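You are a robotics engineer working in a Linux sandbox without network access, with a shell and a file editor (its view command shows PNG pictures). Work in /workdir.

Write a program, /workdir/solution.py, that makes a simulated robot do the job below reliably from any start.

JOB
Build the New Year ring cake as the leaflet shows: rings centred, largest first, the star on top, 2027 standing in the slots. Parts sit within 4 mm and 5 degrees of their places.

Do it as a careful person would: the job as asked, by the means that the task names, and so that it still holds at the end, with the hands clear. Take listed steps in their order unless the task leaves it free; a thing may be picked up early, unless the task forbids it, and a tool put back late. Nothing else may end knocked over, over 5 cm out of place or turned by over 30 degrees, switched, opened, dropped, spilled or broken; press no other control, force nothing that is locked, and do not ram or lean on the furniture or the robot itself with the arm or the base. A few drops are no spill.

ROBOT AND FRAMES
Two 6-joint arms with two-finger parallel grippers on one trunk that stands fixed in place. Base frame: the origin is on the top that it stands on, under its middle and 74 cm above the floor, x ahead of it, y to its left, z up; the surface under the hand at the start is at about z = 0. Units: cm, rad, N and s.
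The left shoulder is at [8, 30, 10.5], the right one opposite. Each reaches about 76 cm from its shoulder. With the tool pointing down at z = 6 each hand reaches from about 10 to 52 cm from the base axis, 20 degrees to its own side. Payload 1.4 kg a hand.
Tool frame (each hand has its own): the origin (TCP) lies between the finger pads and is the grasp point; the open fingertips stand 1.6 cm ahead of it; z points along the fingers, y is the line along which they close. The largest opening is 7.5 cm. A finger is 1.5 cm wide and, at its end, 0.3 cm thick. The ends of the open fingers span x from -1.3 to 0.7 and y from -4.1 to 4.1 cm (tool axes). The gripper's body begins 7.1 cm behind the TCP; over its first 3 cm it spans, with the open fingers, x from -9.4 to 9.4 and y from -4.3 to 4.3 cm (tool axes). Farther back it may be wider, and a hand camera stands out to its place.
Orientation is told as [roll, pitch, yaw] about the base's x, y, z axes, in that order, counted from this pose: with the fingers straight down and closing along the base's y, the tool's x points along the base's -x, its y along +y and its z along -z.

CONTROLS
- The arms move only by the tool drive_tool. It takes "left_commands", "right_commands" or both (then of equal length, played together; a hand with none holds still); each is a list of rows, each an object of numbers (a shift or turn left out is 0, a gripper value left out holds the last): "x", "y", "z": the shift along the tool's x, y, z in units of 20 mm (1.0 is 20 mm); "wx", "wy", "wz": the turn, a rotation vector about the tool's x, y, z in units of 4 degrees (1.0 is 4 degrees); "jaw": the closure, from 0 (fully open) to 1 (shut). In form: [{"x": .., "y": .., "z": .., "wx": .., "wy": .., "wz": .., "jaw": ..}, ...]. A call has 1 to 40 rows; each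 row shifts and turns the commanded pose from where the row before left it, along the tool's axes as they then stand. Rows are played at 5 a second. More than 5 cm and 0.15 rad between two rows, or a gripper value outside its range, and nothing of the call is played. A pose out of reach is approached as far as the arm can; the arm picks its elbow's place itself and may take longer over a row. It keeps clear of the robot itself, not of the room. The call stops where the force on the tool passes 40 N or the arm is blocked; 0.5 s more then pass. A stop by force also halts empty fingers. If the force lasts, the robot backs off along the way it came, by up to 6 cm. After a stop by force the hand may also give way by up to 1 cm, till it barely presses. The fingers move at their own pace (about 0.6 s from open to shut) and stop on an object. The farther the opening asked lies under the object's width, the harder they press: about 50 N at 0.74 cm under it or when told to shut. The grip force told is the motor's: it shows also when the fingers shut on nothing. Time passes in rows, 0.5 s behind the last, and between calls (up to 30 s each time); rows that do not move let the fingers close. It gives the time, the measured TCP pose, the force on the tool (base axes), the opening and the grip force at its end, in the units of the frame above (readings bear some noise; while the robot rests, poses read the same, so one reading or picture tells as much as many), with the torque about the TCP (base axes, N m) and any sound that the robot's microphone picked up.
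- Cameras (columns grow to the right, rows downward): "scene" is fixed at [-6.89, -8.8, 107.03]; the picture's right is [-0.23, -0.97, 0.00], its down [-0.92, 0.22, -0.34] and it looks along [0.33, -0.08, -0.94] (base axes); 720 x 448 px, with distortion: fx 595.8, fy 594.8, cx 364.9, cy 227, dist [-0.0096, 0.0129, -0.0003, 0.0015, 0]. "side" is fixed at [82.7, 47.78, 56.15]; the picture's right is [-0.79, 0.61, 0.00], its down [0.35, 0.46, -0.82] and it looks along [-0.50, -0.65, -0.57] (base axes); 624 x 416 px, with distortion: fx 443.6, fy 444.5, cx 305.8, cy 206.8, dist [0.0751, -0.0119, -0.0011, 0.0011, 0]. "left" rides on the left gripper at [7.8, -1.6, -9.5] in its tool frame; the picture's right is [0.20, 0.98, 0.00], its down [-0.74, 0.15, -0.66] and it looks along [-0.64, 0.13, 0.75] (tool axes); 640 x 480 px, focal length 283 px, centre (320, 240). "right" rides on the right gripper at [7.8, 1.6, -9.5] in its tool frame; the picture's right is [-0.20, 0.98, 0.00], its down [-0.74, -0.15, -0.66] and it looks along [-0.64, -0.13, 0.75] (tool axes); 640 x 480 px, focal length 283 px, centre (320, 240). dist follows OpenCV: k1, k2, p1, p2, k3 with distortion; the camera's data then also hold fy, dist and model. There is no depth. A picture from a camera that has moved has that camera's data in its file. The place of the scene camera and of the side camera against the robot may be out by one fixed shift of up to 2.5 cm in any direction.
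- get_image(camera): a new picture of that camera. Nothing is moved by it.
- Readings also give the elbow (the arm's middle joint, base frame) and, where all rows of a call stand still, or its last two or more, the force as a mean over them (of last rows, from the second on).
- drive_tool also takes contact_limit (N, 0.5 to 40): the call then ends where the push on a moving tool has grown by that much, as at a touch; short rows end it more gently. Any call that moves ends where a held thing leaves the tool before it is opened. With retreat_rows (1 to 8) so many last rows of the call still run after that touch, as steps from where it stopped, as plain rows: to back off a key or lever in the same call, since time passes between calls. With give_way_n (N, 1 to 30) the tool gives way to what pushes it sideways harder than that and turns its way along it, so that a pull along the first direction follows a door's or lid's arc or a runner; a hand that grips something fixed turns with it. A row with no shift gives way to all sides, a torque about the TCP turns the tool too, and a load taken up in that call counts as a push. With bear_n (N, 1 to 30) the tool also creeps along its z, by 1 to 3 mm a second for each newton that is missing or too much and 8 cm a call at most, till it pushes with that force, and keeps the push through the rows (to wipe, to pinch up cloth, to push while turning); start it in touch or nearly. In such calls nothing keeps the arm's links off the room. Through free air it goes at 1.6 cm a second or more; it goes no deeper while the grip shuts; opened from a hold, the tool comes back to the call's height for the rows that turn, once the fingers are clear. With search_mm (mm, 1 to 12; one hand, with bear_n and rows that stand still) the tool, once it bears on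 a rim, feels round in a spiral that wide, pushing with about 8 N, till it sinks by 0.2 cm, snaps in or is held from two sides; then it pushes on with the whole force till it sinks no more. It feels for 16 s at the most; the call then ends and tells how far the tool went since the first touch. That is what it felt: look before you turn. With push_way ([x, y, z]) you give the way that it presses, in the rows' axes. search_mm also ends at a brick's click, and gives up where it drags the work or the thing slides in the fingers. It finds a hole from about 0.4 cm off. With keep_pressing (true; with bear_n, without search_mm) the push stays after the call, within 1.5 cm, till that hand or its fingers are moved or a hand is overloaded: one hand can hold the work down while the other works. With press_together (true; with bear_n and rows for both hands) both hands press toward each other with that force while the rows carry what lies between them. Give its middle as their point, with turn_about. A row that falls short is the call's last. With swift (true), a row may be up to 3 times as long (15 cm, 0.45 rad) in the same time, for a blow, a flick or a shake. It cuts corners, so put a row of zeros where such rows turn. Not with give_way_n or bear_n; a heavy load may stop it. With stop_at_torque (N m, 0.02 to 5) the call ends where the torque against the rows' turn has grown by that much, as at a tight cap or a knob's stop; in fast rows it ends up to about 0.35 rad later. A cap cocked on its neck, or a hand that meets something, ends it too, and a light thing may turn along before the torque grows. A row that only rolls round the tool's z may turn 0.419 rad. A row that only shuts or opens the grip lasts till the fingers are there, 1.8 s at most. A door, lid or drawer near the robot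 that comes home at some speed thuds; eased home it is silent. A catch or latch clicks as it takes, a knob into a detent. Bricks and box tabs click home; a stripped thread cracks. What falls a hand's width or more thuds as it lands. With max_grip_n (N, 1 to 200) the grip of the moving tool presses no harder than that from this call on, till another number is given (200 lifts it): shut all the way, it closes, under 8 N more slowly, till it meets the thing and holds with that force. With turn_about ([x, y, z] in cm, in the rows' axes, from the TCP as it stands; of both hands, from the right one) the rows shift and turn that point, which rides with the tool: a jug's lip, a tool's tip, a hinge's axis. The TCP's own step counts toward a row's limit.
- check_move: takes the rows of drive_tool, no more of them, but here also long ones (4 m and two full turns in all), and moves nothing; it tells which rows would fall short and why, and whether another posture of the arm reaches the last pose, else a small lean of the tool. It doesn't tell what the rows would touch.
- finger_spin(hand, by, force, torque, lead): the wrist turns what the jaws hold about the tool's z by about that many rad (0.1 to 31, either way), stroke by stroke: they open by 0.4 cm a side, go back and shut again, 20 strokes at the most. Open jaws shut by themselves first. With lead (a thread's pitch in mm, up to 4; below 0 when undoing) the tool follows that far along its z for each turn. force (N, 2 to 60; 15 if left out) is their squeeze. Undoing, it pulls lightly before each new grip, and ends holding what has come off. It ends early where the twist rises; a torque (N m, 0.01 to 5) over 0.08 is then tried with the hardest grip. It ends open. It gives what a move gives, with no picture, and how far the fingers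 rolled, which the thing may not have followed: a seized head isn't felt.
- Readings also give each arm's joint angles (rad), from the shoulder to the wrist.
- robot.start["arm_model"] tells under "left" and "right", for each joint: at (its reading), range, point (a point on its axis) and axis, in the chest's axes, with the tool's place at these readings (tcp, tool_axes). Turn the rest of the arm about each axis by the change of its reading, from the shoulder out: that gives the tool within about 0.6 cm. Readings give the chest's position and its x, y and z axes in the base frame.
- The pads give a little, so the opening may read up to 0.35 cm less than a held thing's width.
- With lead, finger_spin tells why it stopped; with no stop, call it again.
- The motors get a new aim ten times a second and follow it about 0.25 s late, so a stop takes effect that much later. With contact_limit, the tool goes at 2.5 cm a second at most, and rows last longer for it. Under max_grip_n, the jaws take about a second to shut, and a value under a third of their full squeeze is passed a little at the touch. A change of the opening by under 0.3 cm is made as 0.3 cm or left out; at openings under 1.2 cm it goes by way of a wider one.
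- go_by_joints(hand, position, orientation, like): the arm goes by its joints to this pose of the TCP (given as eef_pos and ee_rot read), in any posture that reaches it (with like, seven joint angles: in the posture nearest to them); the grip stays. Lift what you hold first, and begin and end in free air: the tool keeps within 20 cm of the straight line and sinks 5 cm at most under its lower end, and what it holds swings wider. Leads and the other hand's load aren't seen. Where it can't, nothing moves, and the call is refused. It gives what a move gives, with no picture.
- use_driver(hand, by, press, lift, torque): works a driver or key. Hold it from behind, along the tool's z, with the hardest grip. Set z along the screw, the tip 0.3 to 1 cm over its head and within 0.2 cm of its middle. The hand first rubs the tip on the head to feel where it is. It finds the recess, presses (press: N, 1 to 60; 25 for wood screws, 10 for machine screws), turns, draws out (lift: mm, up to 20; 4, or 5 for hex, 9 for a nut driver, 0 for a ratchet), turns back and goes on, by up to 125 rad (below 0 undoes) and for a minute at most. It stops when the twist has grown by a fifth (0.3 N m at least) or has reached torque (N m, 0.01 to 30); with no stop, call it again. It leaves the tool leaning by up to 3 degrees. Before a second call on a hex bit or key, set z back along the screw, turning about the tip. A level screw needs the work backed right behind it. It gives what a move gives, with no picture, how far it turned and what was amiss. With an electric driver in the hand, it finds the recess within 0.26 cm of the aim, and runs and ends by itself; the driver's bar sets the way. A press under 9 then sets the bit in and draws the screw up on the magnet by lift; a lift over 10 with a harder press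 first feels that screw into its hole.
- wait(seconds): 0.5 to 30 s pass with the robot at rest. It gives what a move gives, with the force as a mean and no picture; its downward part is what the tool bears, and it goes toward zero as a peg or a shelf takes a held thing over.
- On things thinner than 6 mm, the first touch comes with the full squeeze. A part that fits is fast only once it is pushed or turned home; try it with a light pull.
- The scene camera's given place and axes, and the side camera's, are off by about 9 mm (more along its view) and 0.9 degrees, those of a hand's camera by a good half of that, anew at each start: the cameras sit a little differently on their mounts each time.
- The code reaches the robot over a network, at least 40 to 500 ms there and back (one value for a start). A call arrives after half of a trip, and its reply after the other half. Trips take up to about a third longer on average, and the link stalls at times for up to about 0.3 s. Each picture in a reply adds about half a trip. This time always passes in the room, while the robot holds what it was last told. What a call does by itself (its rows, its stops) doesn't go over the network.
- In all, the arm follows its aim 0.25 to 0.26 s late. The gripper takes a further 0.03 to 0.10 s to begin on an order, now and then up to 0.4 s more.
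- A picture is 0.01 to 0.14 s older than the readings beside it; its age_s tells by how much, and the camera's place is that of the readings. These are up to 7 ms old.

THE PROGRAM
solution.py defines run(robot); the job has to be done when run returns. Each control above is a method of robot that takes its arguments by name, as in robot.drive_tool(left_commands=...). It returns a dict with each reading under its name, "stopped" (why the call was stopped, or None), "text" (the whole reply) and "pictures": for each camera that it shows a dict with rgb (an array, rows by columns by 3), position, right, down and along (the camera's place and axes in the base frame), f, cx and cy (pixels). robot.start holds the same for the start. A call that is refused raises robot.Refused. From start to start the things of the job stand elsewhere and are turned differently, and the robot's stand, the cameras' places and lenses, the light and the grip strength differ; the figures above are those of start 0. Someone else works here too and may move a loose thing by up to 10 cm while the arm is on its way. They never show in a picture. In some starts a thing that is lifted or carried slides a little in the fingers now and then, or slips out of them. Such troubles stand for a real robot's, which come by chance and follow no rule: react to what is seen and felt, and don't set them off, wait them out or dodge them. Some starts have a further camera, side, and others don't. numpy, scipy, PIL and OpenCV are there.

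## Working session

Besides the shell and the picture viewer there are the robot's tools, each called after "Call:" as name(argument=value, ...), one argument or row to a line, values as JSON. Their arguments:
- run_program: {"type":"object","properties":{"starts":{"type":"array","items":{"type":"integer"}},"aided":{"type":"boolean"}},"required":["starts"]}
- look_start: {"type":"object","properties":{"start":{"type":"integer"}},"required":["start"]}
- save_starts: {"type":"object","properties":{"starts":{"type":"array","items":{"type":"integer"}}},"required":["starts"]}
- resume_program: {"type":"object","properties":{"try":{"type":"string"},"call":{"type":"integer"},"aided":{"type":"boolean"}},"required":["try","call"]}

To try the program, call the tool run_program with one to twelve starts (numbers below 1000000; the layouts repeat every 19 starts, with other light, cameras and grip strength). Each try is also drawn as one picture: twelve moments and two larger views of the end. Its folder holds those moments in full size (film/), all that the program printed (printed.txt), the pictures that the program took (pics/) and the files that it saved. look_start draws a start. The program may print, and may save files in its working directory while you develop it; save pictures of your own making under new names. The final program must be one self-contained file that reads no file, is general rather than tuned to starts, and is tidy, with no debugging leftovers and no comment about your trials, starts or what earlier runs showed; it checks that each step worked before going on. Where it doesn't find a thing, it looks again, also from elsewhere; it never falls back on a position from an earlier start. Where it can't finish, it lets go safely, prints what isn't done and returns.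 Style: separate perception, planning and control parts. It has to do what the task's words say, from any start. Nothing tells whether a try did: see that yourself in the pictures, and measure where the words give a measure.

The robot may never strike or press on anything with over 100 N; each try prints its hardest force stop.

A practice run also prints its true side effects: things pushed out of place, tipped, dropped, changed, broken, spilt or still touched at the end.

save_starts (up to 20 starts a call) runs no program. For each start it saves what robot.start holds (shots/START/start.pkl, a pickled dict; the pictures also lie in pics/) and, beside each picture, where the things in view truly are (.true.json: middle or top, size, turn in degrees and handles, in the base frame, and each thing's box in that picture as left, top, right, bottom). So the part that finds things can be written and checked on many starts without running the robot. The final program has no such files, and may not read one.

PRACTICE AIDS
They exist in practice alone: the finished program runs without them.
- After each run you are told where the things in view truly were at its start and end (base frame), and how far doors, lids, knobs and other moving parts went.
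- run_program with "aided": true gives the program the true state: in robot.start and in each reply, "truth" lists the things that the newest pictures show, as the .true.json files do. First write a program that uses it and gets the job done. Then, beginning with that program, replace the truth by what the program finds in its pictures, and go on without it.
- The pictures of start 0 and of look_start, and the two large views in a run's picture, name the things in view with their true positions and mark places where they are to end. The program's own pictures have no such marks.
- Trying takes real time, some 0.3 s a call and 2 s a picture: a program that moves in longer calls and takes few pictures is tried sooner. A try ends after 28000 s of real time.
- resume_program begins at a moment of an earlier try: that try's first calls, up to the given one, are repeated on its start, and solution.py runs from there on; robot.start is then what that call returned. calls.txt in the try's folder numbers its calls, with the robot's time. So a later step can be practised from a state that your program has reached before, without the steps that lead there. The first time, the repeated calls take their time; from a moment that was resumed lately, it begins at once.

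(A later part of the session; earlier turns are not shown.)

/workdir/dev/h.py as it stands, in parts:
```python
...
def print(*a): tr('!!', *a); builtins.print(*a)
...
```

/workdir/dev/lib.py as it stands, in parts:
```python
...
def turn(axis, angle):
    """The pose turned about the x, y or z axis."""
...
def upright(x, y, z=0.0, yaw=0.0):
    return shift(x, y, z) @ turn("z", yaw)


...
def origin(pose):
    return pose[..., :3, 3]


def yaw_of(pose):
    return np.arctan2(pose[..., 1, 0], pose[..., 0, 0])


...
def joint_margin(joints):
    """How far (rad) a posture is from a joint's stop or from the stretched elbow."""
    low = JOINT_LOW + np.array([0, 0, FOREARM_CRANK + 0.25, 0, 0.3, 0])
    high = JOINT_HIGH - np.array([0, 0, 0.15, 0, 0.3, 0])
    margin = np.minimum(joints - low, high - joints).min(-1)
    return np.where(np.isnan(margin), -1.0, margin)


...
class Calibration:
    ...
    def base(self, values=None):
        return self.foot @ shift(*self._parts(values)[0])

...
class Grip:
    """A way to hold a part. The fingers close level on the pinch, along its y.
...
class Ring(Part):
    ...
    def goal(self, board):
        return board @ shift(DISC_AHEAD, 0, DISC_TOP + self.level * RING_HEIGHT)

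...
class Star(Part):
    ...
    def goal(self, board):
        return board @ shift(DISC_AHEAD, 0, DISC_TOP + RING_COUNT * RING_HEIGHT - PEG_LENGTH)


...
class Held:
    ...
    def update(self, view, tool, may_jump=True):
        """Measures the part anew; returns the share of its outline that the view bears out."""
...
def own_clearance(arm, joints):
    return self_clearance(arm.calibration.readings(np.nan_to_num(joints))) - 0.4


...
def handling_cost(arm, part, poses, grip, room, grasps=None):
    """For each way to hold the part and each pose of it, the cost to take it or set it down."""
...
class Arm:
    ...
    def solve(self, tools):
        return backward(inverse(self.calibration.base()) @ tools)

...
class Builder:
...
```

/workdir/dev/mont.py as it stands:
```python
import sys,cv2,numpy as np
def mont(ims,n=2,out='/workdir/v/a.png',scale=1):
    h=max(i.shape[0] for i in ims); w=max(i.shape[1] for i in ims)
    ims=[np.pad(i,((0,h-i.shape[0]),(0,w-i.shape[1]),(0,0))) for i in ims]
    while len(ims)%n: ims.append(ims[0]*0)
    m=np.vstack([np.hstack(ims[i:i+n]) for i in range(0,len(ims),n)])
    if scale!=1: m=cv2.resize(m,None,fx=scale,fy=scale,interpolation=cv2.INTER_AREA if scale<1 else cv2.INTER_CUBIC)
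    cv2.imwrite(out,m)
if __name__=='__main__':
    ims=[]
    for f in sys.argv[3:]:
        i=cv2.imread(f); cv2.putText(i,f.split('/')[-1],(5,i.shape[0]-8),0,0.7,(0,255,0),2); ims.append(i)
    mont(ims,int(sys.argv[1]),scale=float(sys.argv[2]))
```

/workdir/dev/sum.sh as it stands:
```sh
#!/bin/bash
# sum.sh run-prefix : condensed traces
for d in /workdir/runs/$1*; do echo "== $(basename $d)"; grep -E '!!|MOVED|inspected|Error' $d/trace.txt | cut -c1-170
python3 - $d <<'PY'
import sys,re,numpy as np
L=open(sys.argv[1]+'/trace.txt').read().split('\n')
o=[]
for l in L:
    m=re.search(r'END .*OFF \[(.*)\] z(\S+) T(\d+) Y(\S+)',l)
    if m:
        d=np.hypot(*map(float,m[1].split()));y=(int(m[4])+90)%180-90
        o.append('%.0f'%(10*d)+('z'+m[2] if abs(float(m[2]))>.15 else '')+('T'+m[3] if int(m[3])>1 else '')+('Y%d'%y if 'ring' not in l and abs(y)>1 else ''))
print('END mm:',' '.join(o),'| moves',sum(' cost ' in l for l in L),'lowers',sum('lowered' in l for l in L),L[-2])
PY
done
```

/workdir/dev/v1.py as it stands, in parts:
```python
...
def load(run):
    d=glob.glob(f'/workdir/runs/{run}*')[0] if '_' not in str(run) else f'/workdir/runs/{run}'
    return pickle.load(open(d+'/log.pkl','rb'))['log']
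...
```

Call:
run_program(
  starts=[110,9],
  aided=true,
)

```text
start 110: the program ran to its end; ended at 1042 s after 654 calls; force stops 0; side effects: none; picture: runs/041_start110/film.png
truly, at the start (base frame, cm): slate cake board middle [36.5, -26.0, 1.0], turned -90.0 degrees; almond ring middle [24.3, 8.5, 1.1], turned -92.0 degrees; almond ring middle [31.6, -62.2, 1.1], turned -91.0 degrees; almond ring middle [40.2, -3.7, 1.1], turned -92.0 degrees; almond ring middle [18.4, -49.3, 1.1], turned -91.0 degrees; almond ring middle [12.6, -63.9, 1.1], turned -91.0 degrees; almond ring middle [43.7, 11.0, 1.1], turned -92.0 degrees; almond ring middle [24.3, 8.5, 1.1], turned -92.0 degrees; almond ring middle [31.6, -62.2, 1.1], turned -91.0 degrees; almond ring middle [40.2, -3.7, 1.1], turned -92.0 degrees; almond ring middle [18.4, -49.3, 1.1], turned -91.0 degrees; chocolate star topper middle [20.0, -6.4, 3.9], turned -92.0 degrees; chocolate figure two middle [15.9, -22.8, 3.7], turned -87.0 degrees; chocolate figure zero middle [16.5, -34.8, 3.7], turned -87.0 degrees; chocolate figure two middle [16.2, -28.8, 3.7], turned -87.0 degrees; chocolate figure seven middle [15.7, -16.9, 3.7], turned -87.0 degrees
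truly, at the end (base frame, cm): slate cake board middle [36.5, -26.0, 1.0], turned -90.0 degrees; almond ring middle [38.9, -25.8, 1.9], turned -158.0 degrees; almond ring middle [39.1, -26.0, 3.3], turned -51.0 degrees; almond ring middle [39.1, -26.0, 4.7], turned -109.0 degrees; almond ring middle [39.0, -26.1, 6.1], turned -29.0 degrees; almond ring middle [39.0, -25.9, 7.5], turned 2.0 degrees; almond ring middle [39.2, -26.0, 8.9], turned -135.0 degrees; almond ring middle [39.1, -25.9, 10.3], turned -123.0 degrees; almond ring middle [39.0, -26.0, 11.7], turned -45.0 degrees; almond ring middle [39.0, -25.9, 13.1], turned -105.0 degrees; almond ring middle [39.0, -26.1, 14.5], turned -45.0 degrees; chocolate star topper middle [39.1, -26.1, 17.6], turned -90.0 degrees; chocolate figure two middle [17.3, -22.5, 1.4], turned -79.0 degrees; chocolate figure zero middle [15.2, -35.2, 1.4], turned -78.0 degrees; chocolate figure two middle [26.2, -18.5, 4.1], turned -90.0 degrees; chocolate figure seven middle [26.3, -33.6, 4.1], turned -90.0 degrees
Trouble: a figure 2 does not go into its seat
Trouble: a figure 0 has moved
Trouble: a figure 0 is not in the fingers
Trouble: a figure 0 is not in the fingers
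Trouble: a figure 0 is not in the fingers
Trouble: a figure 0 is not in the fingers
Trouble: a figure 0 has moved
Trouble: a figure 0 has moved
Trouble: a figure 0 is not in the fingers
Trouble: a figure 0 is not in the fingers
Trouble: a figure 0 has moved
Trouble: a figure 0 has moved
Trouble: a figure 0 is not in the fingers
Giving up: a figure 0 does not get to its place
Not in place: a figure 2, a figure 0.

start 9: the program ran to its end; ended at 1031 s after 382 calls; force stops 0; side effects: none; picture: runs/041_start9/film.png
truly, at the start (base frame, cm): slate cake board middle [42.9, -21.2, 1.0], turned -93.0 degrees; almond ring middle [29.4, 13.5, 1.1], turned -91.0 degrees; almond ring middle [52.7, -56.5, 1.1], turned -83.0 degrees; almond ring middle [45.6, 1.8, 1.1], turned -91.0 degrees; almond ring middle [37.8, -45.9, 1.1], turned -83.0 degrees; almond ring middle [34.2, -61.1, 1.1], turned -83.0 degrees; almond ring middle [48.7, 16.6, 1.1], turned -91.0 degrees; almond ring middle [29.4, 13.5, 1.1], turned -91.0 degrees; almond ring middle [52.7, -56.5, 1.1], turned -83.0 degrees; almond ring middle [45.6, 1.8, 1.1], turned -91.0 degrees; almond ring middle [37.8, -45.9, 1.1], turned -83.0 degrees; chocolate star topper middle [25.5, -1.4, 3.9], turned -91.0 degrees; chocolate figure two middle [22.2, -19.1, 3.7], turned -104.0 degrees; chocolate figure zero middle [19.3, -30.8, 3.7], turned -104.0 degrees; chocolate figure two middle [20.7, -24.9, 3.7], turned -104.0 degrees; chocolate figure seven middle [23.6, -13.3, 3.7], turned -104.0 degrees
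truly, at the end (base frame, cm): slate cake board middle [42.9, -21.2, 1.0], turned -93.0 degrees; almond ring middle [45.2, -21.3, 1.9], turned -153.0 degrees; almond ring middle [45.3, -21.1, 3.3], turned -45.0 degrees; almond ring middle [45.1, -21.5, 4.7], turned -99.0 degrees; almond ring middle [46.3, -30.8, 3.8], turned 39.0 degrees; almond ring middle [45.3, -21.9, 5.4], turned -6.0 degrees; almond ring middle [48.7, 16.6, 1.1], turned -91.0 degrees; almond ring middle [29.4, 13.5, 1.1], turned -91.0 degrees; almond ring middle [52.7, -56.5, 1.1], turned -83.0 degrees; almond ring middle [45.6, 1.8, 1.1], turned -91.0 degrees; almond ring middle [37.8, -45.9, 1.1], turned -83.0 degrees; chocolate star topper middle [25.5, -1.4, 3.9], turned -91.0 degrees; chocolate figure two middle [22.2, -19.1, 3.7], turned -104.0 degrees; chocolate figure zero middle [19.3, -30.8, 3.7], turned -104.0 degrees; chocolate figure two middle [20.7, -24.9, 3.7], turned -104.0 degrees; chocolate figure seven middle [23.6, -13.3, 3.7], turned -104.0 degrees
Trouble: the fingers did not get down beside the 14.8 cm ring
Trouble: the right arm was stopped: stopped in row 11 (right hand): the held thing left the tool; the commanded pose is now the measured one
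Trouble: the right arm was stopped: stopped in row 1 (right hand): the held thing left the tool; the commanded pose is now the measured one
Trouble: the 11.2 cm ring is nowhere to be seen
Giving up: the 11.2 cm ring is nowhere to be seen
Not in place: the 12.4 cm ring, the 11.2 cm ring, the 10.0 cm ring, the 8.8 cm ring, the 7.6 cm ring, the 6.4 cm ring, the 5.2 cm ring, the star, a figure 2, a figure 0, a figure 2, a figure 7.
```

```bash
cd /workdir; dev/sum.sh 041; awk '/a figure 7 right cost/{f=1} f' runs/041_start110/trace.txt | head -110 | cut -c1-175
```

```text
== 041_start110
 707    ** MOVED chocolate figure zero [16.5, -34.9, 3.7] -87.0 -> [16.4, -35.1, 3.6] -78.0 tilt 25
 707    ** MOVED two0 [15.9, -22.8, 3.7] -87.0 -> [16.2, -22.8, 3.6] -78.0 tilt 25
 713    ** MOVED chocolate figure zero [16.3, -35.0, 3.6] -78.0 -> [15.2, -35.2, 1.4] -78.0 tilt 110
 713    ** MOVED two0 [16.2, -22.7, 3.6] -78.0 -> [17.3, -22.5, 1.4] -79.0 tilt 110
 802 !! Trouble: a figure 2 does not go into its seat
 850    inspected #159 16.0:0.20 14.8:0.06 13.6:0.09 12.4:0.13 11.2:0.11 10.0:0.12 8.8:0.08 7.6:0.10 6.4:0.06 5.2:0.15 star:0.27 2:0.91 7:0.15
 906 !! Trouble: a figure 0 has moved
 920 !! Trouble: a figure 0 is not in the fingers
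 934 !! Trouble: a figure 0 is not in the fingers
 949 !! Trouble: a figure 0 is not in the fingers
 962 !! Trouble: a figure 0 is not in the fingers
 970 !! Trouble: a figure 0 has moved
 977 !! Trouble: a figure 0 has moved
 992 !! Trouble: a figure 0 is not in the fingers
1006 !! Trouble: a figure 0 is not in the fingers
1013 !! Trouble: a figure 0 has moved
1021 !! Trouble: a figure 0 has moved
1036 !! Trouble: a figure 0 is not in the fingers
1036 !! Giving up: a figure 0 does not get to its place
1041 !! Not in place: a figure 2, a figure 0.
END mm: 2 1 1 1 1 2 1 0 1 1 1 108z-1.2T110Y11 161z-1.2T110Y12 1 1 | moves 26 lowers 33 1042 cpu 165
== 041_start9
 281 !! Trouble: the fingers did not get down beside the 14.8 cm ring
 314 !! Trouble: the right arm was stopped: stopped in row 11 (right hand): the held thing left the tool; the commanded pose is now the measured one
 323    inspected #44 16.0:0.11 14.8:LOST
 472    inspected #68 16.0:0.20 14.8:0.19 13.6:0.22
 565    ** MOVED almond ring12.4 [45.3, -21.2, 6.1] -40.0 -> [46.3, -30.7, 4.0] 40.0 tilt 31
 572 !! Trouble: the right arm was stopped: stopped in row 1 (right hand): the held thing left the tool; the commanded pose is now the measured one
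 600    inspected #88 16.0:0.19 14.8:0.19 13.6:0.35 12.4:LOST 11.2:LOST
 828 !! Trouble: the 11.2 cm ring is nowhere to be seen
 841    inspected #115 16.0:0.20 14.8:0.19 13.6:0.34 12.4:9.58 11.2:LOST
1015 !! Giving up: the 11.2 cm ring is nowhere to be seen
1029 !! Not in place: the 12.4 cm ring, the 11.2 cm ring, the 10.0 cm ring, the 8.8 cm ring, the 7.6 cm ring, the 6.4 cm ring, the 5.2 cm ring, the star, a figure 2, a fi
END mm: 2 3 3 95z-6.8T33 6z-6.8T38 381z-7.8 383z-9.2 359z-10.6 231z-12.0 257z-13.4 282z-13.8Y2 124z-0.4Y-11 185z-0.4Y-11 120z-0.4Y-11 172z-0.4Y-11 | moves 7 lowers 8 1030 cpu 196
 631 a figure 7 right cost 0.4 width 0.8 pitch -0.0 [ 15.28 -16.01   0.6 ] -> [ 25.77 -33.04   1.2 ]
 641     #120 rest 1.5  0.70/64 step [ 0.03  0.06 -0.04] err [-0.06  0.35 -0.24] T0/0 
 643     #121 rest 0.4  0.70/66 step [ 0.13 -0.01 -0.1 ] err [ 0.06  0.31 -0.34] T0/0 
 647     lowered to -0.17 [0.8 2.4 1.4]
 649     #122 held 0.75 0.76/14 [ 0.22 -0.02  0.3  -0.   -0.02  0.    1.  ] err [-0.02  0.38 -0.33] T0/0 
 651     #123 held 0.81 0.76/13 [ 0.21 -0.03  0.3  -0.   -0.02 -0.01  1.  ] err [-0.03  0.18 -0.31] T0/0 
 656     #124 held 0.68 0.76/14 [ 0.21 -0.04  0.3   0.01 -0.02 -0.02  1.  ] err [ 0.02  0.04 -0.41] T0/0 OFF [-0.25 -0.28] z3.0 T0 Y0
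 656         seat None board 0.99/117
 661     #125 held 0.77 0.76/13 [ 0.21 -0.04  0.3   0.   -0.02 -0.    1.  ] err [-0.03  0.18 -0.49] T0/1 OFF [ 0.05 -0.18] z1.5 T1 Y1
 661         seat None board 1.00/112
 665     lowered to -0.01 [ 0.8 -0.1  1.2]
 665     #126 held 0.83 0.76/13 [ 0.21 -0.05  0.3   0.01 -0.02 -0.01  1.  ] err [-0.09  0.06 -0.46] T0/1 OFF [ 0.05 -0.08] z0.2 T1 Y1
 670     #127 rest 0.5  0.66/65 step [-0.07 -0.2   0.04] err [-0.17 -0.18  0.04] T0/0 OFF [ 0.05 -0.08] z0.0 T0 Y0
 670         judged [ 0.03 -0.16  0.04] board 1.00/125
 670 -- state 13 call 406
 678 a figure 2 left cost 6.0 width 0.8 pitch -0.7 [ 15.76 -28.13   0.54] -> [ 25.92 -18.     1.2 ]
 690     #128 rest 1.5  0.62/64 step [ 0.12 -1.44  0.1 ] err [ 0.14 -1.35 -0.16] T0/0 
 697     #129 rest 0.4  0.64/135 step [ 0.28  0.43 -0.34] err [ 0.39 -0.86 -0.5 ] T1/0 
 702     lowered to 0.84 [-1.2  9.8 -0.6]
 705     lowered to 0.16 [ 1.6 -5.2  0.7]
 707    ** MOVED chocolate figure zero [16.5, -34.9, 3.7] -87.0 -> [16.4, -35.1, 3.6] -78.0 tilt 25
 707    ** MOVED two0 [15.9, -22.8, 3.7] -87.0 -> [16.2, -22.8, 3.6] -78.0 tilt 25
 707     #130 held 0.62 0.80/9 [-0.23 -0.12  0.78  0.01  0.06 -0.01  1.  ] err [ 0.44 -1.16 -0.05] T3/1 
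 709     #131 held 0.68 0.80/9 [-0.24 -0.14  0.86  0.02 -0.06  0.    1.  ] err [ 0.24 -0.88  0.01] T3/1 
 713    ** MOVED chocolate figure zero [16.3, -35.0, 3.6] -78.0 -> [15.2, -35.2, 1.4] -78.0 tilt 110
 713    ** MOVED two0 [16.2, -22.7, 3.6] -78.0 -> [17.3, -22.5, 1.4] -79.0 tilt 110
 713     #132 held 0.69 0.80/9 [-0.24 -0.15  0.86  0.02 -0.07  0.01  1.  ] err [ 0.28 -0.63 -0.31] T0/4 OFF [-0.35  0.78] z2.4 T4 Y0
 713         seat None board 0.74/100
 718     #133 held 0.60 0.80/9 [-0.23 -0.16  0.86  0.03 -0.08  0.01  1.  ] err [ 0.19 -0.66 -0.15] T0/4 OFF [-0.15  0.68] z1.1 T4 Y0
 718         seat None board 0.77/103
 721     lowered to 0.70 [ 1.9 -2.9  4.4]
 721     #134 held 0.57 0.80/9 [-0.25 -0.16  0.91  0.03 -0.09  0.01  1.  ] err [ 0.11 -0.8  -0.28] T0/3 OFF [-0.15  0.48] z0.7 T3 Y-1
 726     #135 held 0.64 0.80/9 [-0.25 -0.15  0.92  0.02 -0.11  0.01  1.  ] err [ 0.21 -0.67 -0.25] T1/2 OFF [-0.15  0.68] z1.1 T2 Y0
 726         seat None board 0.81/109
 728     lowered to 0.66 [ 1.9 -4.4  4. ]
 728     #136 held 0.62 0.80/8 [-0.26 -0.15  0.97  0.02 -0.13  0.    1.  ] err [ 0.24 -0.79 -0.23] T0/1 OFF [-0.25  0.58] z0.7 T1 Y-1
 733     #137 held 0.63 0.80/9 [-0.26 -0.14  0.97  0.02 -0.21  0.02  1.  ] err [ 0.04 -0.63 -0.17] T4/1 OFF [0.05 0.78] z1.0 T1 Y0
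 733         seat None board 0.76/102
 737     #138 held 0.53 0.80/9 [-0.14 -0.26  0.68 -0.   -0.23  0.13  1.  ] err [ 0.25 -0.52 -0.4 ] T1/5 OFF [0.05 0.58] z1.1 T5 Y-1
 737         seat None board 0.73/85
 739     lowered to 0.56 [ 0.3 -0.7  2.9]
 739     #139 held 0.54 0.80/9 [-0.15 -0.26  0.72 -0.   -0.24  0.13  1.  ] err [ 0.17 -0.63 -0.54] T0/5 OFF [-0.15  0.58] z0.7 T5 Y-7
 744     #140 held 0.63 0.80/8 [-0.25 -0.27  0.96  0.   -0.27  0.14  1.  ] err [ 0.13 -0.63 -0.18] T1/5 OFF [-0.25  0.58] z1.4 T5 Y-7
 744         seat None board 0.79/86
 747     #141 held 0.67 0.80/8 [-0.23 -0.26  0.91 -0.   -0.27  0.13  1.  ] err [ 0.22 -0.54 -0.22] T0/7 OFF [-0.45  0.68] z0.9 T7 Y-8
 747         seat None board 0.75/81
 751     #142 held 0.68 0.80/9 [-0.25 -0.27  0.96 -0.   -0.28  0.13  1.  ] err [ 0.11 -0.66 -0.09] T1/6 OFF [-0.55  0.88] z0.7 T6 Y-8
 751         seat None board 0.75/82
 754     lowered to 0.89 [-1.7  3.3  2.8]
 754     #143 held 0.59 0.80/9 [-0.26 -0.27  0.99 -0.   -0.28  0.14  1.  ] err [ 0.27 -0.58 -0.22] T0/6 OFF [-0.45  0.58] z0.7 T6 Y-8
 758     #144 held 0.58 0.80/8 [-0.26 -0.27  1.   -0.01 -0.27  0.14  1.  ] err [ 0.21 -0.66 -0.1 ] T0/6 OFF [-0.35  0.88] z1.0 T6 Y-8
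 758         seat None board 0.71/77
 762     #145 held 0.58 0.80/9 [-0.26 -0.27  0.99 -0.   -0.28  0.14  1.  ] err [ 0.18 -0.65 -0.13] T0/6 OFF [-0.15  0.88] z0.8 T6 Y-8
 762         seat None board 0.73/80
 764     lowered to 0.86 [ 0.1 -1.7  4.3]
 764     #146 held 0.52 0.80/9 [-0.25 -0.27  0.98 -0.01 -0.28  0.13  1.  ] err [ 0.13 -0.66 -0.2 ] T0/4 OFF [-0.05  0.78] z0.7 T4 Y-8
 769     #147 held 0.57 0.80/9 [-0.27 -0.27  1.04 -0.01 -0.28  0.13  1.  ] err [ 0.05 -0.72 -0.11] T0/4 OFF [-0.05  0.48] z1.3 T4 Y-8
 769         seat None board 0.78/83
 772     lowered to 0.89 [ 1.3 -1.5  4.2]
 772     #148 held 0.52 0.80/8 [-0.28 -0.27  1.06 -0.01 -0.29  0.13  1.  ] err [ 0.14 -0.69 -0.14] T0/3 OFF [-0.15  0.48] z0.7 T3 Y-7
 776     #149 held 0.59 0.80/9 [-0.28 -0.26  1.08 -0.01 -0.28  0.13  1.  ] err [ 0.18 -0.68 -0.11] T0/3 OFF [0.05 0.88] z0.8 T3 Y-7
 776         seat None board 0.72/79
 780     #150 held 0.57 0.80/8 [-0.27 -0.27  1.08 -0.01 -0.28  0.13  1.  ] err [ 0.25 -0.63 -0.08] T0/3 OFF [0.15 0.78] z0.9 T3 Y-7
 780         seat None board 0.72/79
 784     #151 held 0.57 0.80/8 [-0.27 -0.26  1.08 -0.01 -0.28  0.13  1.  ] err [ 0.02 -0.74 -0.07] T0/3 OFF [0.15 0.78] z1.0 T3 Y-7
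 784         seat None board 0.70/77
 786     lowered to 0.86 [-0.8 -0.5  4. ]
 786     #152 held 0.57 0.80/8 [-0.27 -0.27  1.09 -0.02 -0.28  0.14  1.  ] err [ 0.07 -0.78 -0.18] T0/3 OFF [0.15 0.78] z0.7 T3 Y-7
 791     #153 held 0.62 0.80/8 [-0.28 -0.27  1.12 -0.01 -0.27  0.13  1.  ] err [ 0.   -0.8  -0.09] T0/2 OFF [-0.45  0.88] z0.9 T2 Y-8
 791         seat None board 0.75/81
 795     #154 held 0.55 0.80/9 [-0.27 -0.27  1.12 -0.01 -0.26  0.13  1.  ] err [ 0.14 -0.73 -0.1 ] T0/1 OFF [-0.45  0.78] z1.0 T1 Y-7
 795         seat None board 0.76/82
 798     lowered to 0.84 [-2.1  4.6  3.2]
 798     #155 held 0.55 0.80/8 [-0.26 -0.27  1.11 -0.01 -0.27  0.13  1.  ] err [-0.02 -0.83 -0.12] T0/1 OFF [-0.35  0.78] z0.7 T1 Y-8
 802 !! Trouble: a figure 2 does not go into its seat
 802 -- state 14 call 525
 802 look_at [ 27.84 -25.54   5.  ] 0
 820 look_at [ 38.59 -25.65   8.2 ] 1
 825     #157 rest 0.6  0.82/27 step [ 0.23 -0.01  0.06] err [ 0.27  0.04 -0.12] T0/0 OFF [ 0.1 -0.1] z-0.1 T0 Y0
 825     #157 rest 0.6  0.88/159 step [ 0.04 -0.01 -0.02] err [ 0.09  0.04 -0.19] T0/0 OFF [ 0.1 -0.1] z-0.1 T0 Y0
 825     #157 rest 0.6  0.80/28 step [ 0.12 -0.09  0.15] err [ 0.11  0.15 -0.03] T3/0 OFF [ 0.1 -0.1] z-0.1 T0 Y0
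 825     #157 rest 0.6  0.88/159 step [ 0.04 -0.01 -0.03] err [ 0.1   0.04 -0.2 ] T0/0 OFF [ 0.1 -0.1] z-0.1 T0 Y0
 825     #157 rest 0.6  0.70/118 step [0.19 0.84 0.32] err [ 0.21  0.12 -0.38] T1/0 OFF [-0.35  0.68] z0.7 T0 Y-8
 825     #157 rest 0.6  0.80/41 step [-0.01  0.76  0.03] err [-0.05  0.04 -0.67] T0/0 OFF [-0.35  0.68] z0.7 T0 Y-8
 825     #157 rest 0.6  0.73/124 step [0.01 0.69 0.61] err [-0.   -0.03 -0.09] T0/0 OFF [-0.35  0.68] z0.7 T0 Y-8
 825     #157 rest 0.6  0.69/50 step [-0.01  0.76  0.78] err [-0.03 -0.05  0.08] T1/0 OFF [-0.35  0.68] z0.7 T0 Y-8
 825     #157 rest 0.6  0.87/118 step [ 0.06 -0.02 -0.18] err [ 0.   -0.08 -0.14] T0/0 OFF [ 0.05 -0.08] z0.0 T0 Y0
 825     #157 rest 0.6  0.24/5 step [1.23 0.03 0.  ] err [ 1.24 -0.05  0.04] T0/0 OFF [ 0.05 -0.08] z0.0 T0 Y0
 825     #157 rest 0.6  0.88/120 step [ 0.14 -0.09 -0.31] err [ 0.1  -0.15 -0.27] T0/0 OFF [ 0.05 -0.08] z0.0 T0 Y0
 825     #157 rest 0.6  0.30/12 step [ 0.45 -0.72  0.58] err [ 0.85 -1.26  0.55] T12/0 OFF [ 0.05 -0.08] z0.0 T0 Y0
 825 look_at [ 27.84 -25.54   5.  ] 2
 838     #158 rest 0.6  0.82/27 step [ 0.23 -0.01  0.06] err [ 0.27  0.04 -0.12] T0/0 OFF [ 0.1 -0.1] z-0.1 T0 Y0
 838     #158 rest 0.6  0.88/159 step [ 0.04 -0.01 -0.02] err [ 0.09  0.04 -0.19] T0/0 OFF [ 0.1 -0.1] z-0.1 T0 Y0
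 838     #158 rest 0.6  0.90/9 step [ 0.43 -1.43  0.13] err [ 0.49 -1.37 -0.05] T0/0 OFF [ 0.1 -0.1] z-0.1 T0 Y0
 838     #158 rest 0.6  0.80/28 step [ 0.12 -0.09  0.15] err [ 0.11  0.15 -0.03] T3/0 OFF [ 0.1 -0.1] z-0.1 T0 Y0
 838     #158 rest 0.6  0.88/159 step [ 0.04 -0.01 -0.03] err [ 0.1   0.04 -0.2 ] T0/0 OFF [ 0.1 -0.1] z-0.1 T0 Y0
 838     #158 rest 0.6  0.31/18 step [-0.12 -1.69 -0.51] err [-0.3  -2.6  -0.83] T16/0 OFF [ 0.1 -0.1] z-0.1 T0 Y0
 838     #158 rest 0.6  0.70/118 step [0.19 0.84 0.32] err [ 0.21  0.12 -0.38] T1/0 OFF [-0.35  0.68] z0.7 T0 Y-8
 838     #158 rest 0.6  0.80/41 step [-0.01  0.76  0.03] err [-0.05  0.04 -0.67] T0/0 OFF [-0.35  0.68] z0.7 T0 Y-8
 838     #158 rest 0.6  0.67/54 step [0.34 1.23 0.18] err [ 0.3   0.5  -0.52] T0/0 OFF [-0.35  0.68] z0.7 T0 Y-8
 838     #158 rest 0.6  0.73/124 step [0.01 0.69 0.61] err [-0.   -0.03 -0.09] T0/0 OFF [-0.35  0.68] z0.7 T0 Y-8
 838     #158 rest 0.6  0.69/50 step [-0.01  0.76  0.78] err [-0.03 -0.05  0.08] T1/0 OFF [-0.35  0.68] z0.7 T0 Y-8
 838     #158 rest 0.6  0.72/58 step [-0.03  0.64  0.71] err [-0.12 -0.1   0.01] T1/0 OFF [-0.35  0.68] z0.7 T0 Y-8
 838     #158 rest 0.6  0.87/118 step [ 0.06 -0.02 -0.18] err [ 0.   -0.08 -0.14] T0/0 OFF [ 0.05 -0.08] z0.0 T0 Y0
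 838     #158 rest 0.6  0.24/5 step [1.23 0.03 0.  ] err [ 1.24 -0.05  0.04] T0/0 OFF [ 0.05 -0.08] z0.0 T0 Y0
 838     #158 rest 0.6  0.80/68 step [-0.09  0.04 -0.08] err [-0.12 -0.04 -0.04] T0/0 OFF [ 0.05 -0.08] z0.0 T0 Y0
 838     #158 rest 0.6  0.88/120 step [ 0.14 -0.09 -0.31] err [ 0.1  -0.15 -0.27] T0/0 OFF [ 0.05 -0.08] z0.0 T0 Y0
 838     #158 rest 0.6  0.30/12 step [ 0.45 -0.72  0.58] err [ 0.85 -1.26  0.55] T12/0 OFF [ 0.05 -0.08] z0.0 T0 Y0
 838     #158 rest 0.6  0.82/70 step [-0.02  0.02 -0.1 ] err [-0.08 -0.05 -0.06] T0/0 OFF [ 0.05 -0.08] z0.0 T0 Y0
 838 look_at [ 38.59 -25.65   8.2 ] 3
```

```bash
cd /workdir/dev; python3 v1.py 041_start110 128 129 130 131 160 163; grep -n 'heading\|calibrated' ../runs/041_start*/trace.txt | cut -c1-200
```

```text
../runs/041_start110/trace.txt:2:  47 calibrated left 9 [-1.32  0.35] [ 0.91  0.18 -0.27 -1.31  1.95  0.78]
../runs/041_start110/trace.txt:3:  92 calibrated right 9 [-1.76  1.24] [-0.63 -0.22  0.23 -3.27  0.98 -4.87]
../runs/041_start110/trace.txt:21: 177 heading -92.3 -91.0 ring 0.87/188 ring 0.77/63 ring 0.85/182 ring 0.91/120 ring 0.79/15
../runs/041_start110/trace.txt:23: 184 heading -92.6 -92.0 ring 0.91/100 ring 0.89/183 ring 0.86/171 ring 0.91/58 ring 0.92/119
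../runs/041_start9/trace.txt:2:  54 calibrated left 9 [ 0.32 -1.51] [ 0.71  0.41 -1.69  2.1  -1.    4.4 ]
../runs/041_start9/trace.txt:3: 103 calibrated right 9 [ 0.95 -0.84] [-0.8   0.03  1.33  0.93 -2.63 -2.85]
../runs/041_start9/trace.txt:22: 197 heading -82.5 -83.0 ring 0.86/179 ring 0.83/67 ring 0.91/160 ring 0.88/148 ring 0.21/15
../runs/041_start9/trace.txt:24: 204 heading -90.3 -91.0 ring 0.90/75 ring 0.90/184 ring 0.74/103 ring 0.74/14 ring 0.87/90
```

View /workdir/v/a.png

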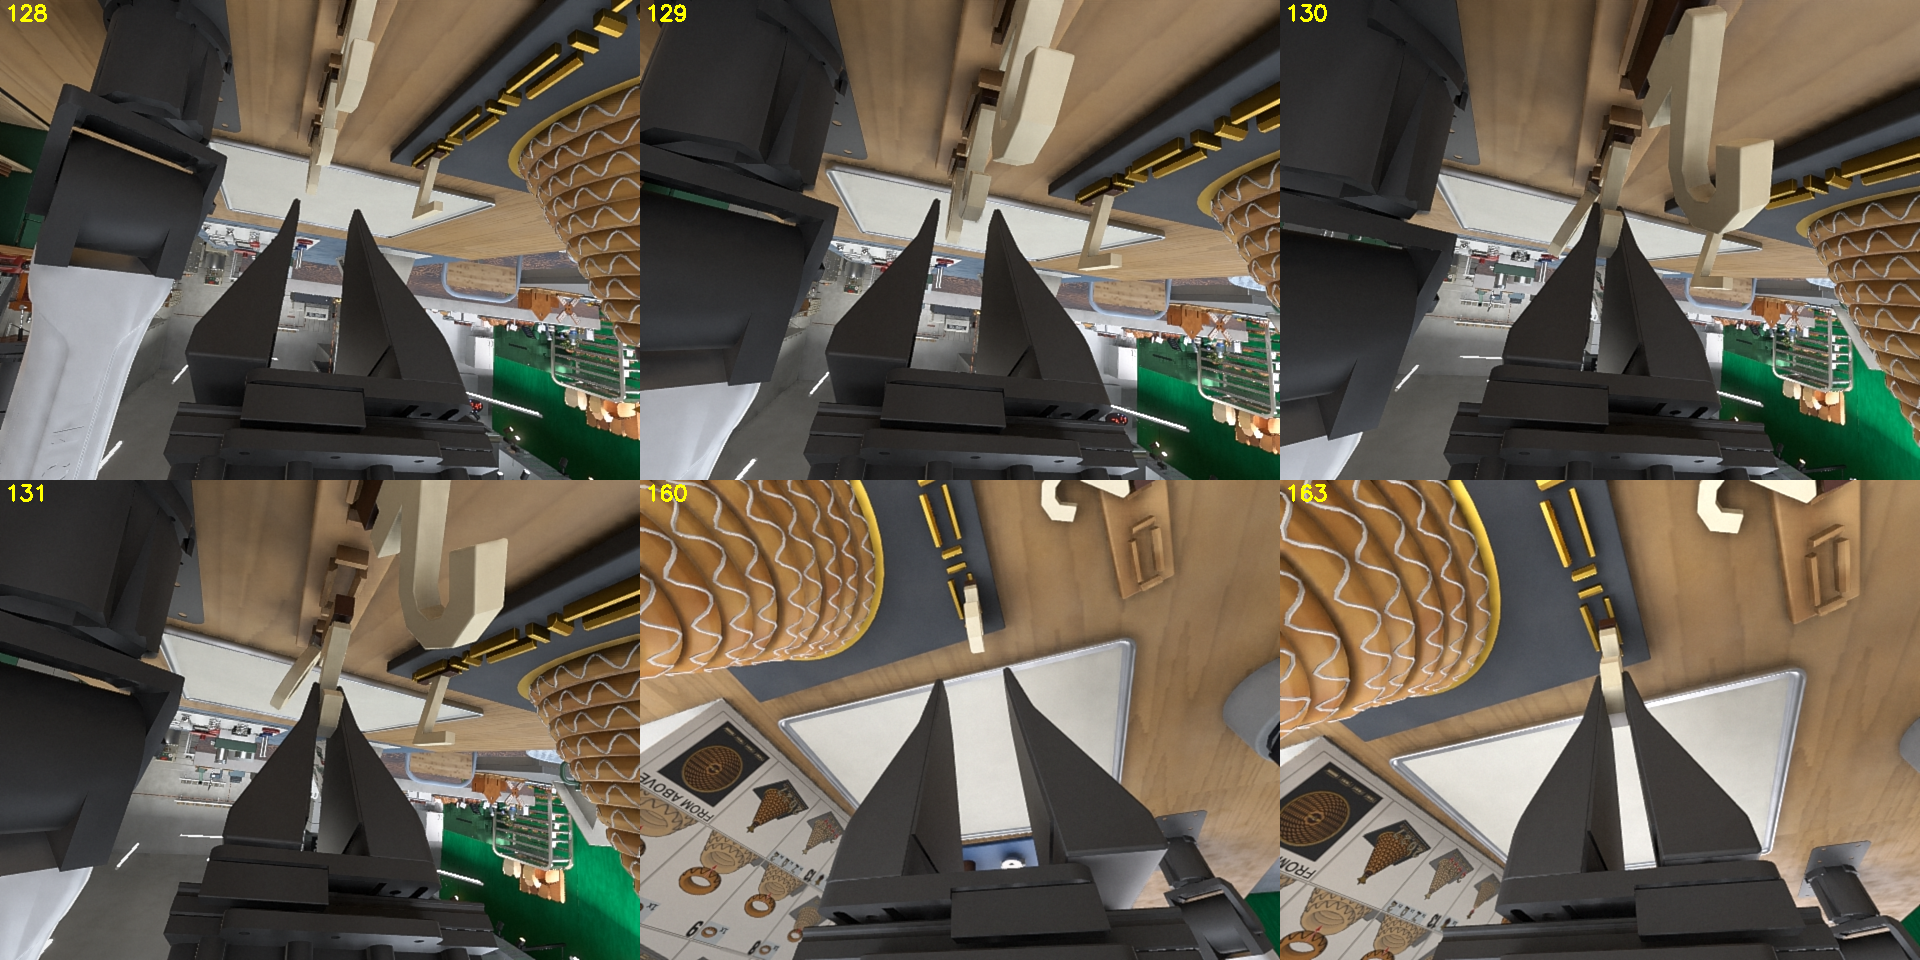

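```bash
cd /workdir/dev; cat > st.py <<'E'
from v1 import *
import lib
def state(run,k):
    s=pickle.load(open(f'/workdir/runs/{run}/states.pkl','rb'))[k]
    class R: pass
    r=R();r.start=dict(pickle.load(open('/workdir/shots/0/start.pkl','rb')),arm_model=s['model'])
    b=Builder(r);t=b.table
    for p,d in zip(t.parts,s['parts']): vars(p).update(d)
    vars(t).update(s['table']);b.figures=[t.parts[i] for i in s['figures']]
    for a,d in zip(b.arms,s['arms']): vars(a.calibration).update(d.pop('cal'));vars(a).update(d);a.readings=a.aim
    return b
E
cat > k7.py <<'E'
from st import *
b=state('041_start110',12);t=b.table;a=b.arms[0]
for f in t.figures: print(f.name,f.slot,origin(f.pose),np.degrees(yaw_of(f.pose)))
f=min(t.figures,key=lambda f:abs(f.pose[1,3]+28.5));print(origin(a.calibration.base()))
for label,moved in (('all there',{}),('others gone',{o:o.goal(t.board) for o in t.figures if o is not f})):
  room=t.room(f,moved)
  g=Grip(upright(0,0,5.35,np.pi/2),.8,2.6,.95,np.arange(-1.2,1.25,.1))
  for play in (0,.12,.18,.24,.3,.4):
    st=(f.pose@turn('y',play))[None];c=handling_cost(a,f,st,g,room)[:,0];put=handling_cost(a,f,f.goal(t.board)[None],g,room)[:,0]
    j=a.solve(st@g.poses);own=own_clearance(a,j);own[joint_margin(j)<.02]=-9
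    k=(c+put).argmin();print(label,play,'best %.1f+%.1f'%(c[k],put[k]),k,'take only %.1f'%c.min(),c.argmin(),'own max %.1f'%own.max(),own.argmax())
E
python3 k7.py
```

```text
a figure 2 0 [ 15.56 -22.08   0.63] 2.7158498862833276
a figure 0 1 [ 15.63 -34.18   0.48] 2.4385776816414237
a figure 2 2 [ 15.76 -28.13   0.54] 2.268494739758682
a figure 7 3 [ 15.28 -16.01   0.6 ] 2.0394664472623005
[  4.24 -28.76   0.  ]
all there 0 best inf+inf 0 take only inf 0 own max -1.3 49
all there 0.12 best inf+inf 0 take only inf 0 own max -0.4 47
all there 0.18 best inf+inf 0 take only inf 0 own max -0.1 42
all there 0.24 best 1.4+0.3 38 take only 1.4 38 own max 0.5 38
all there 0.3 best 1.4+0.3 38 take only 1.4 38 own max 1.2 38
all there 0.4 best 1.8+0.3 13 take only 1.8 13 own max 2.4 37
others gone 0 best inf+inf 0 take only inf 0 own max -1.3 49
others gone 0.12 best inf+inf 0 take only inf 0 own max -0.4 47
others gone 0.18 best inf+inf 0 take only inf 0 own max -0.1 42
others gone 0.24 best 1.4+0.4 37 take only 1.4 38 own max 0.5 38
others gone 0.3 best 1.4+0.4 37 take only 1.4 38 own max 1.2 38
others gone 0.4 best 1.8+0.4 12 take only 1.8 13 own max 2.4 37
```

```bash
cd /workdir; wc -l src/*; ls; ls dev; ls runs 2>/dev/null | tail -8
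```

```text
   133 src/10_geometry.py
   168 src/20_arm_model.py
   225 src/30_parts.py
   304 src/40_view.py
   133 src/42_board.py
   100 src/44_ring.py
   141 src/46_solid.py
   266 src/48_parts_seen.py
   384 src/60_plan.py
   196 src/70_arm.py
   303 src/75_handling.py
   295 src/80_builder.py
  2648 total
__pycache__
dev
pics
runs
shots
solution.py
src
start0
v
a1.py
a10.py
a2.py
a3.py
a4.py
a5.py
a6.py
a7.py
a8.py
a9.py
arm0.py
b1.py
b10.py
b11.py
b12.py
b13.py
b14.py
b15.py
b16.py
b17.py
b18.py
b2.py
b3.py
b4.py
b5.py
b6.py
b7.py
b8.py
b9.py
build.sh
c1.py
c2.py
c3.py
c4.py
cal1.pkl
crop.py
e1.py
e2.py
ed.py
exp1.py
exp2.py
exp3.py
exp4.py
finger.pkl
g1.py
g2.py
g3.py
g4.py
g5.py
h.py
h_truth.py
k1.py
k2.pkl
k2.py
k3.py
k4.py
k5.py
k6.py
k7.py
kin.py
lib.py
mont.py
r1.py
r2.py
r3.py
r4.py
r5.py
r6.py
resume.sh
s1.py
s16.pkl
s2.py
s3.py
s4.py
s5.py
show.py
sol_031.py
st.py
sum.sh
t1.py
t10.py
t11.py
t12.py
t13.py
t14.py
t2.py
t3.py
t4.py
t5.py
t6.py
t7.py
t8.py
t9.py
t_common.py
trace.txt
v1.py
vis0.py
w1.py
w2.py
w3.py
w4.py
w5.py
w6.py
w7.py
037_start113
037_start9
038_start9
039_start3
039_start9
040_start9
041_start110
041_start9
```

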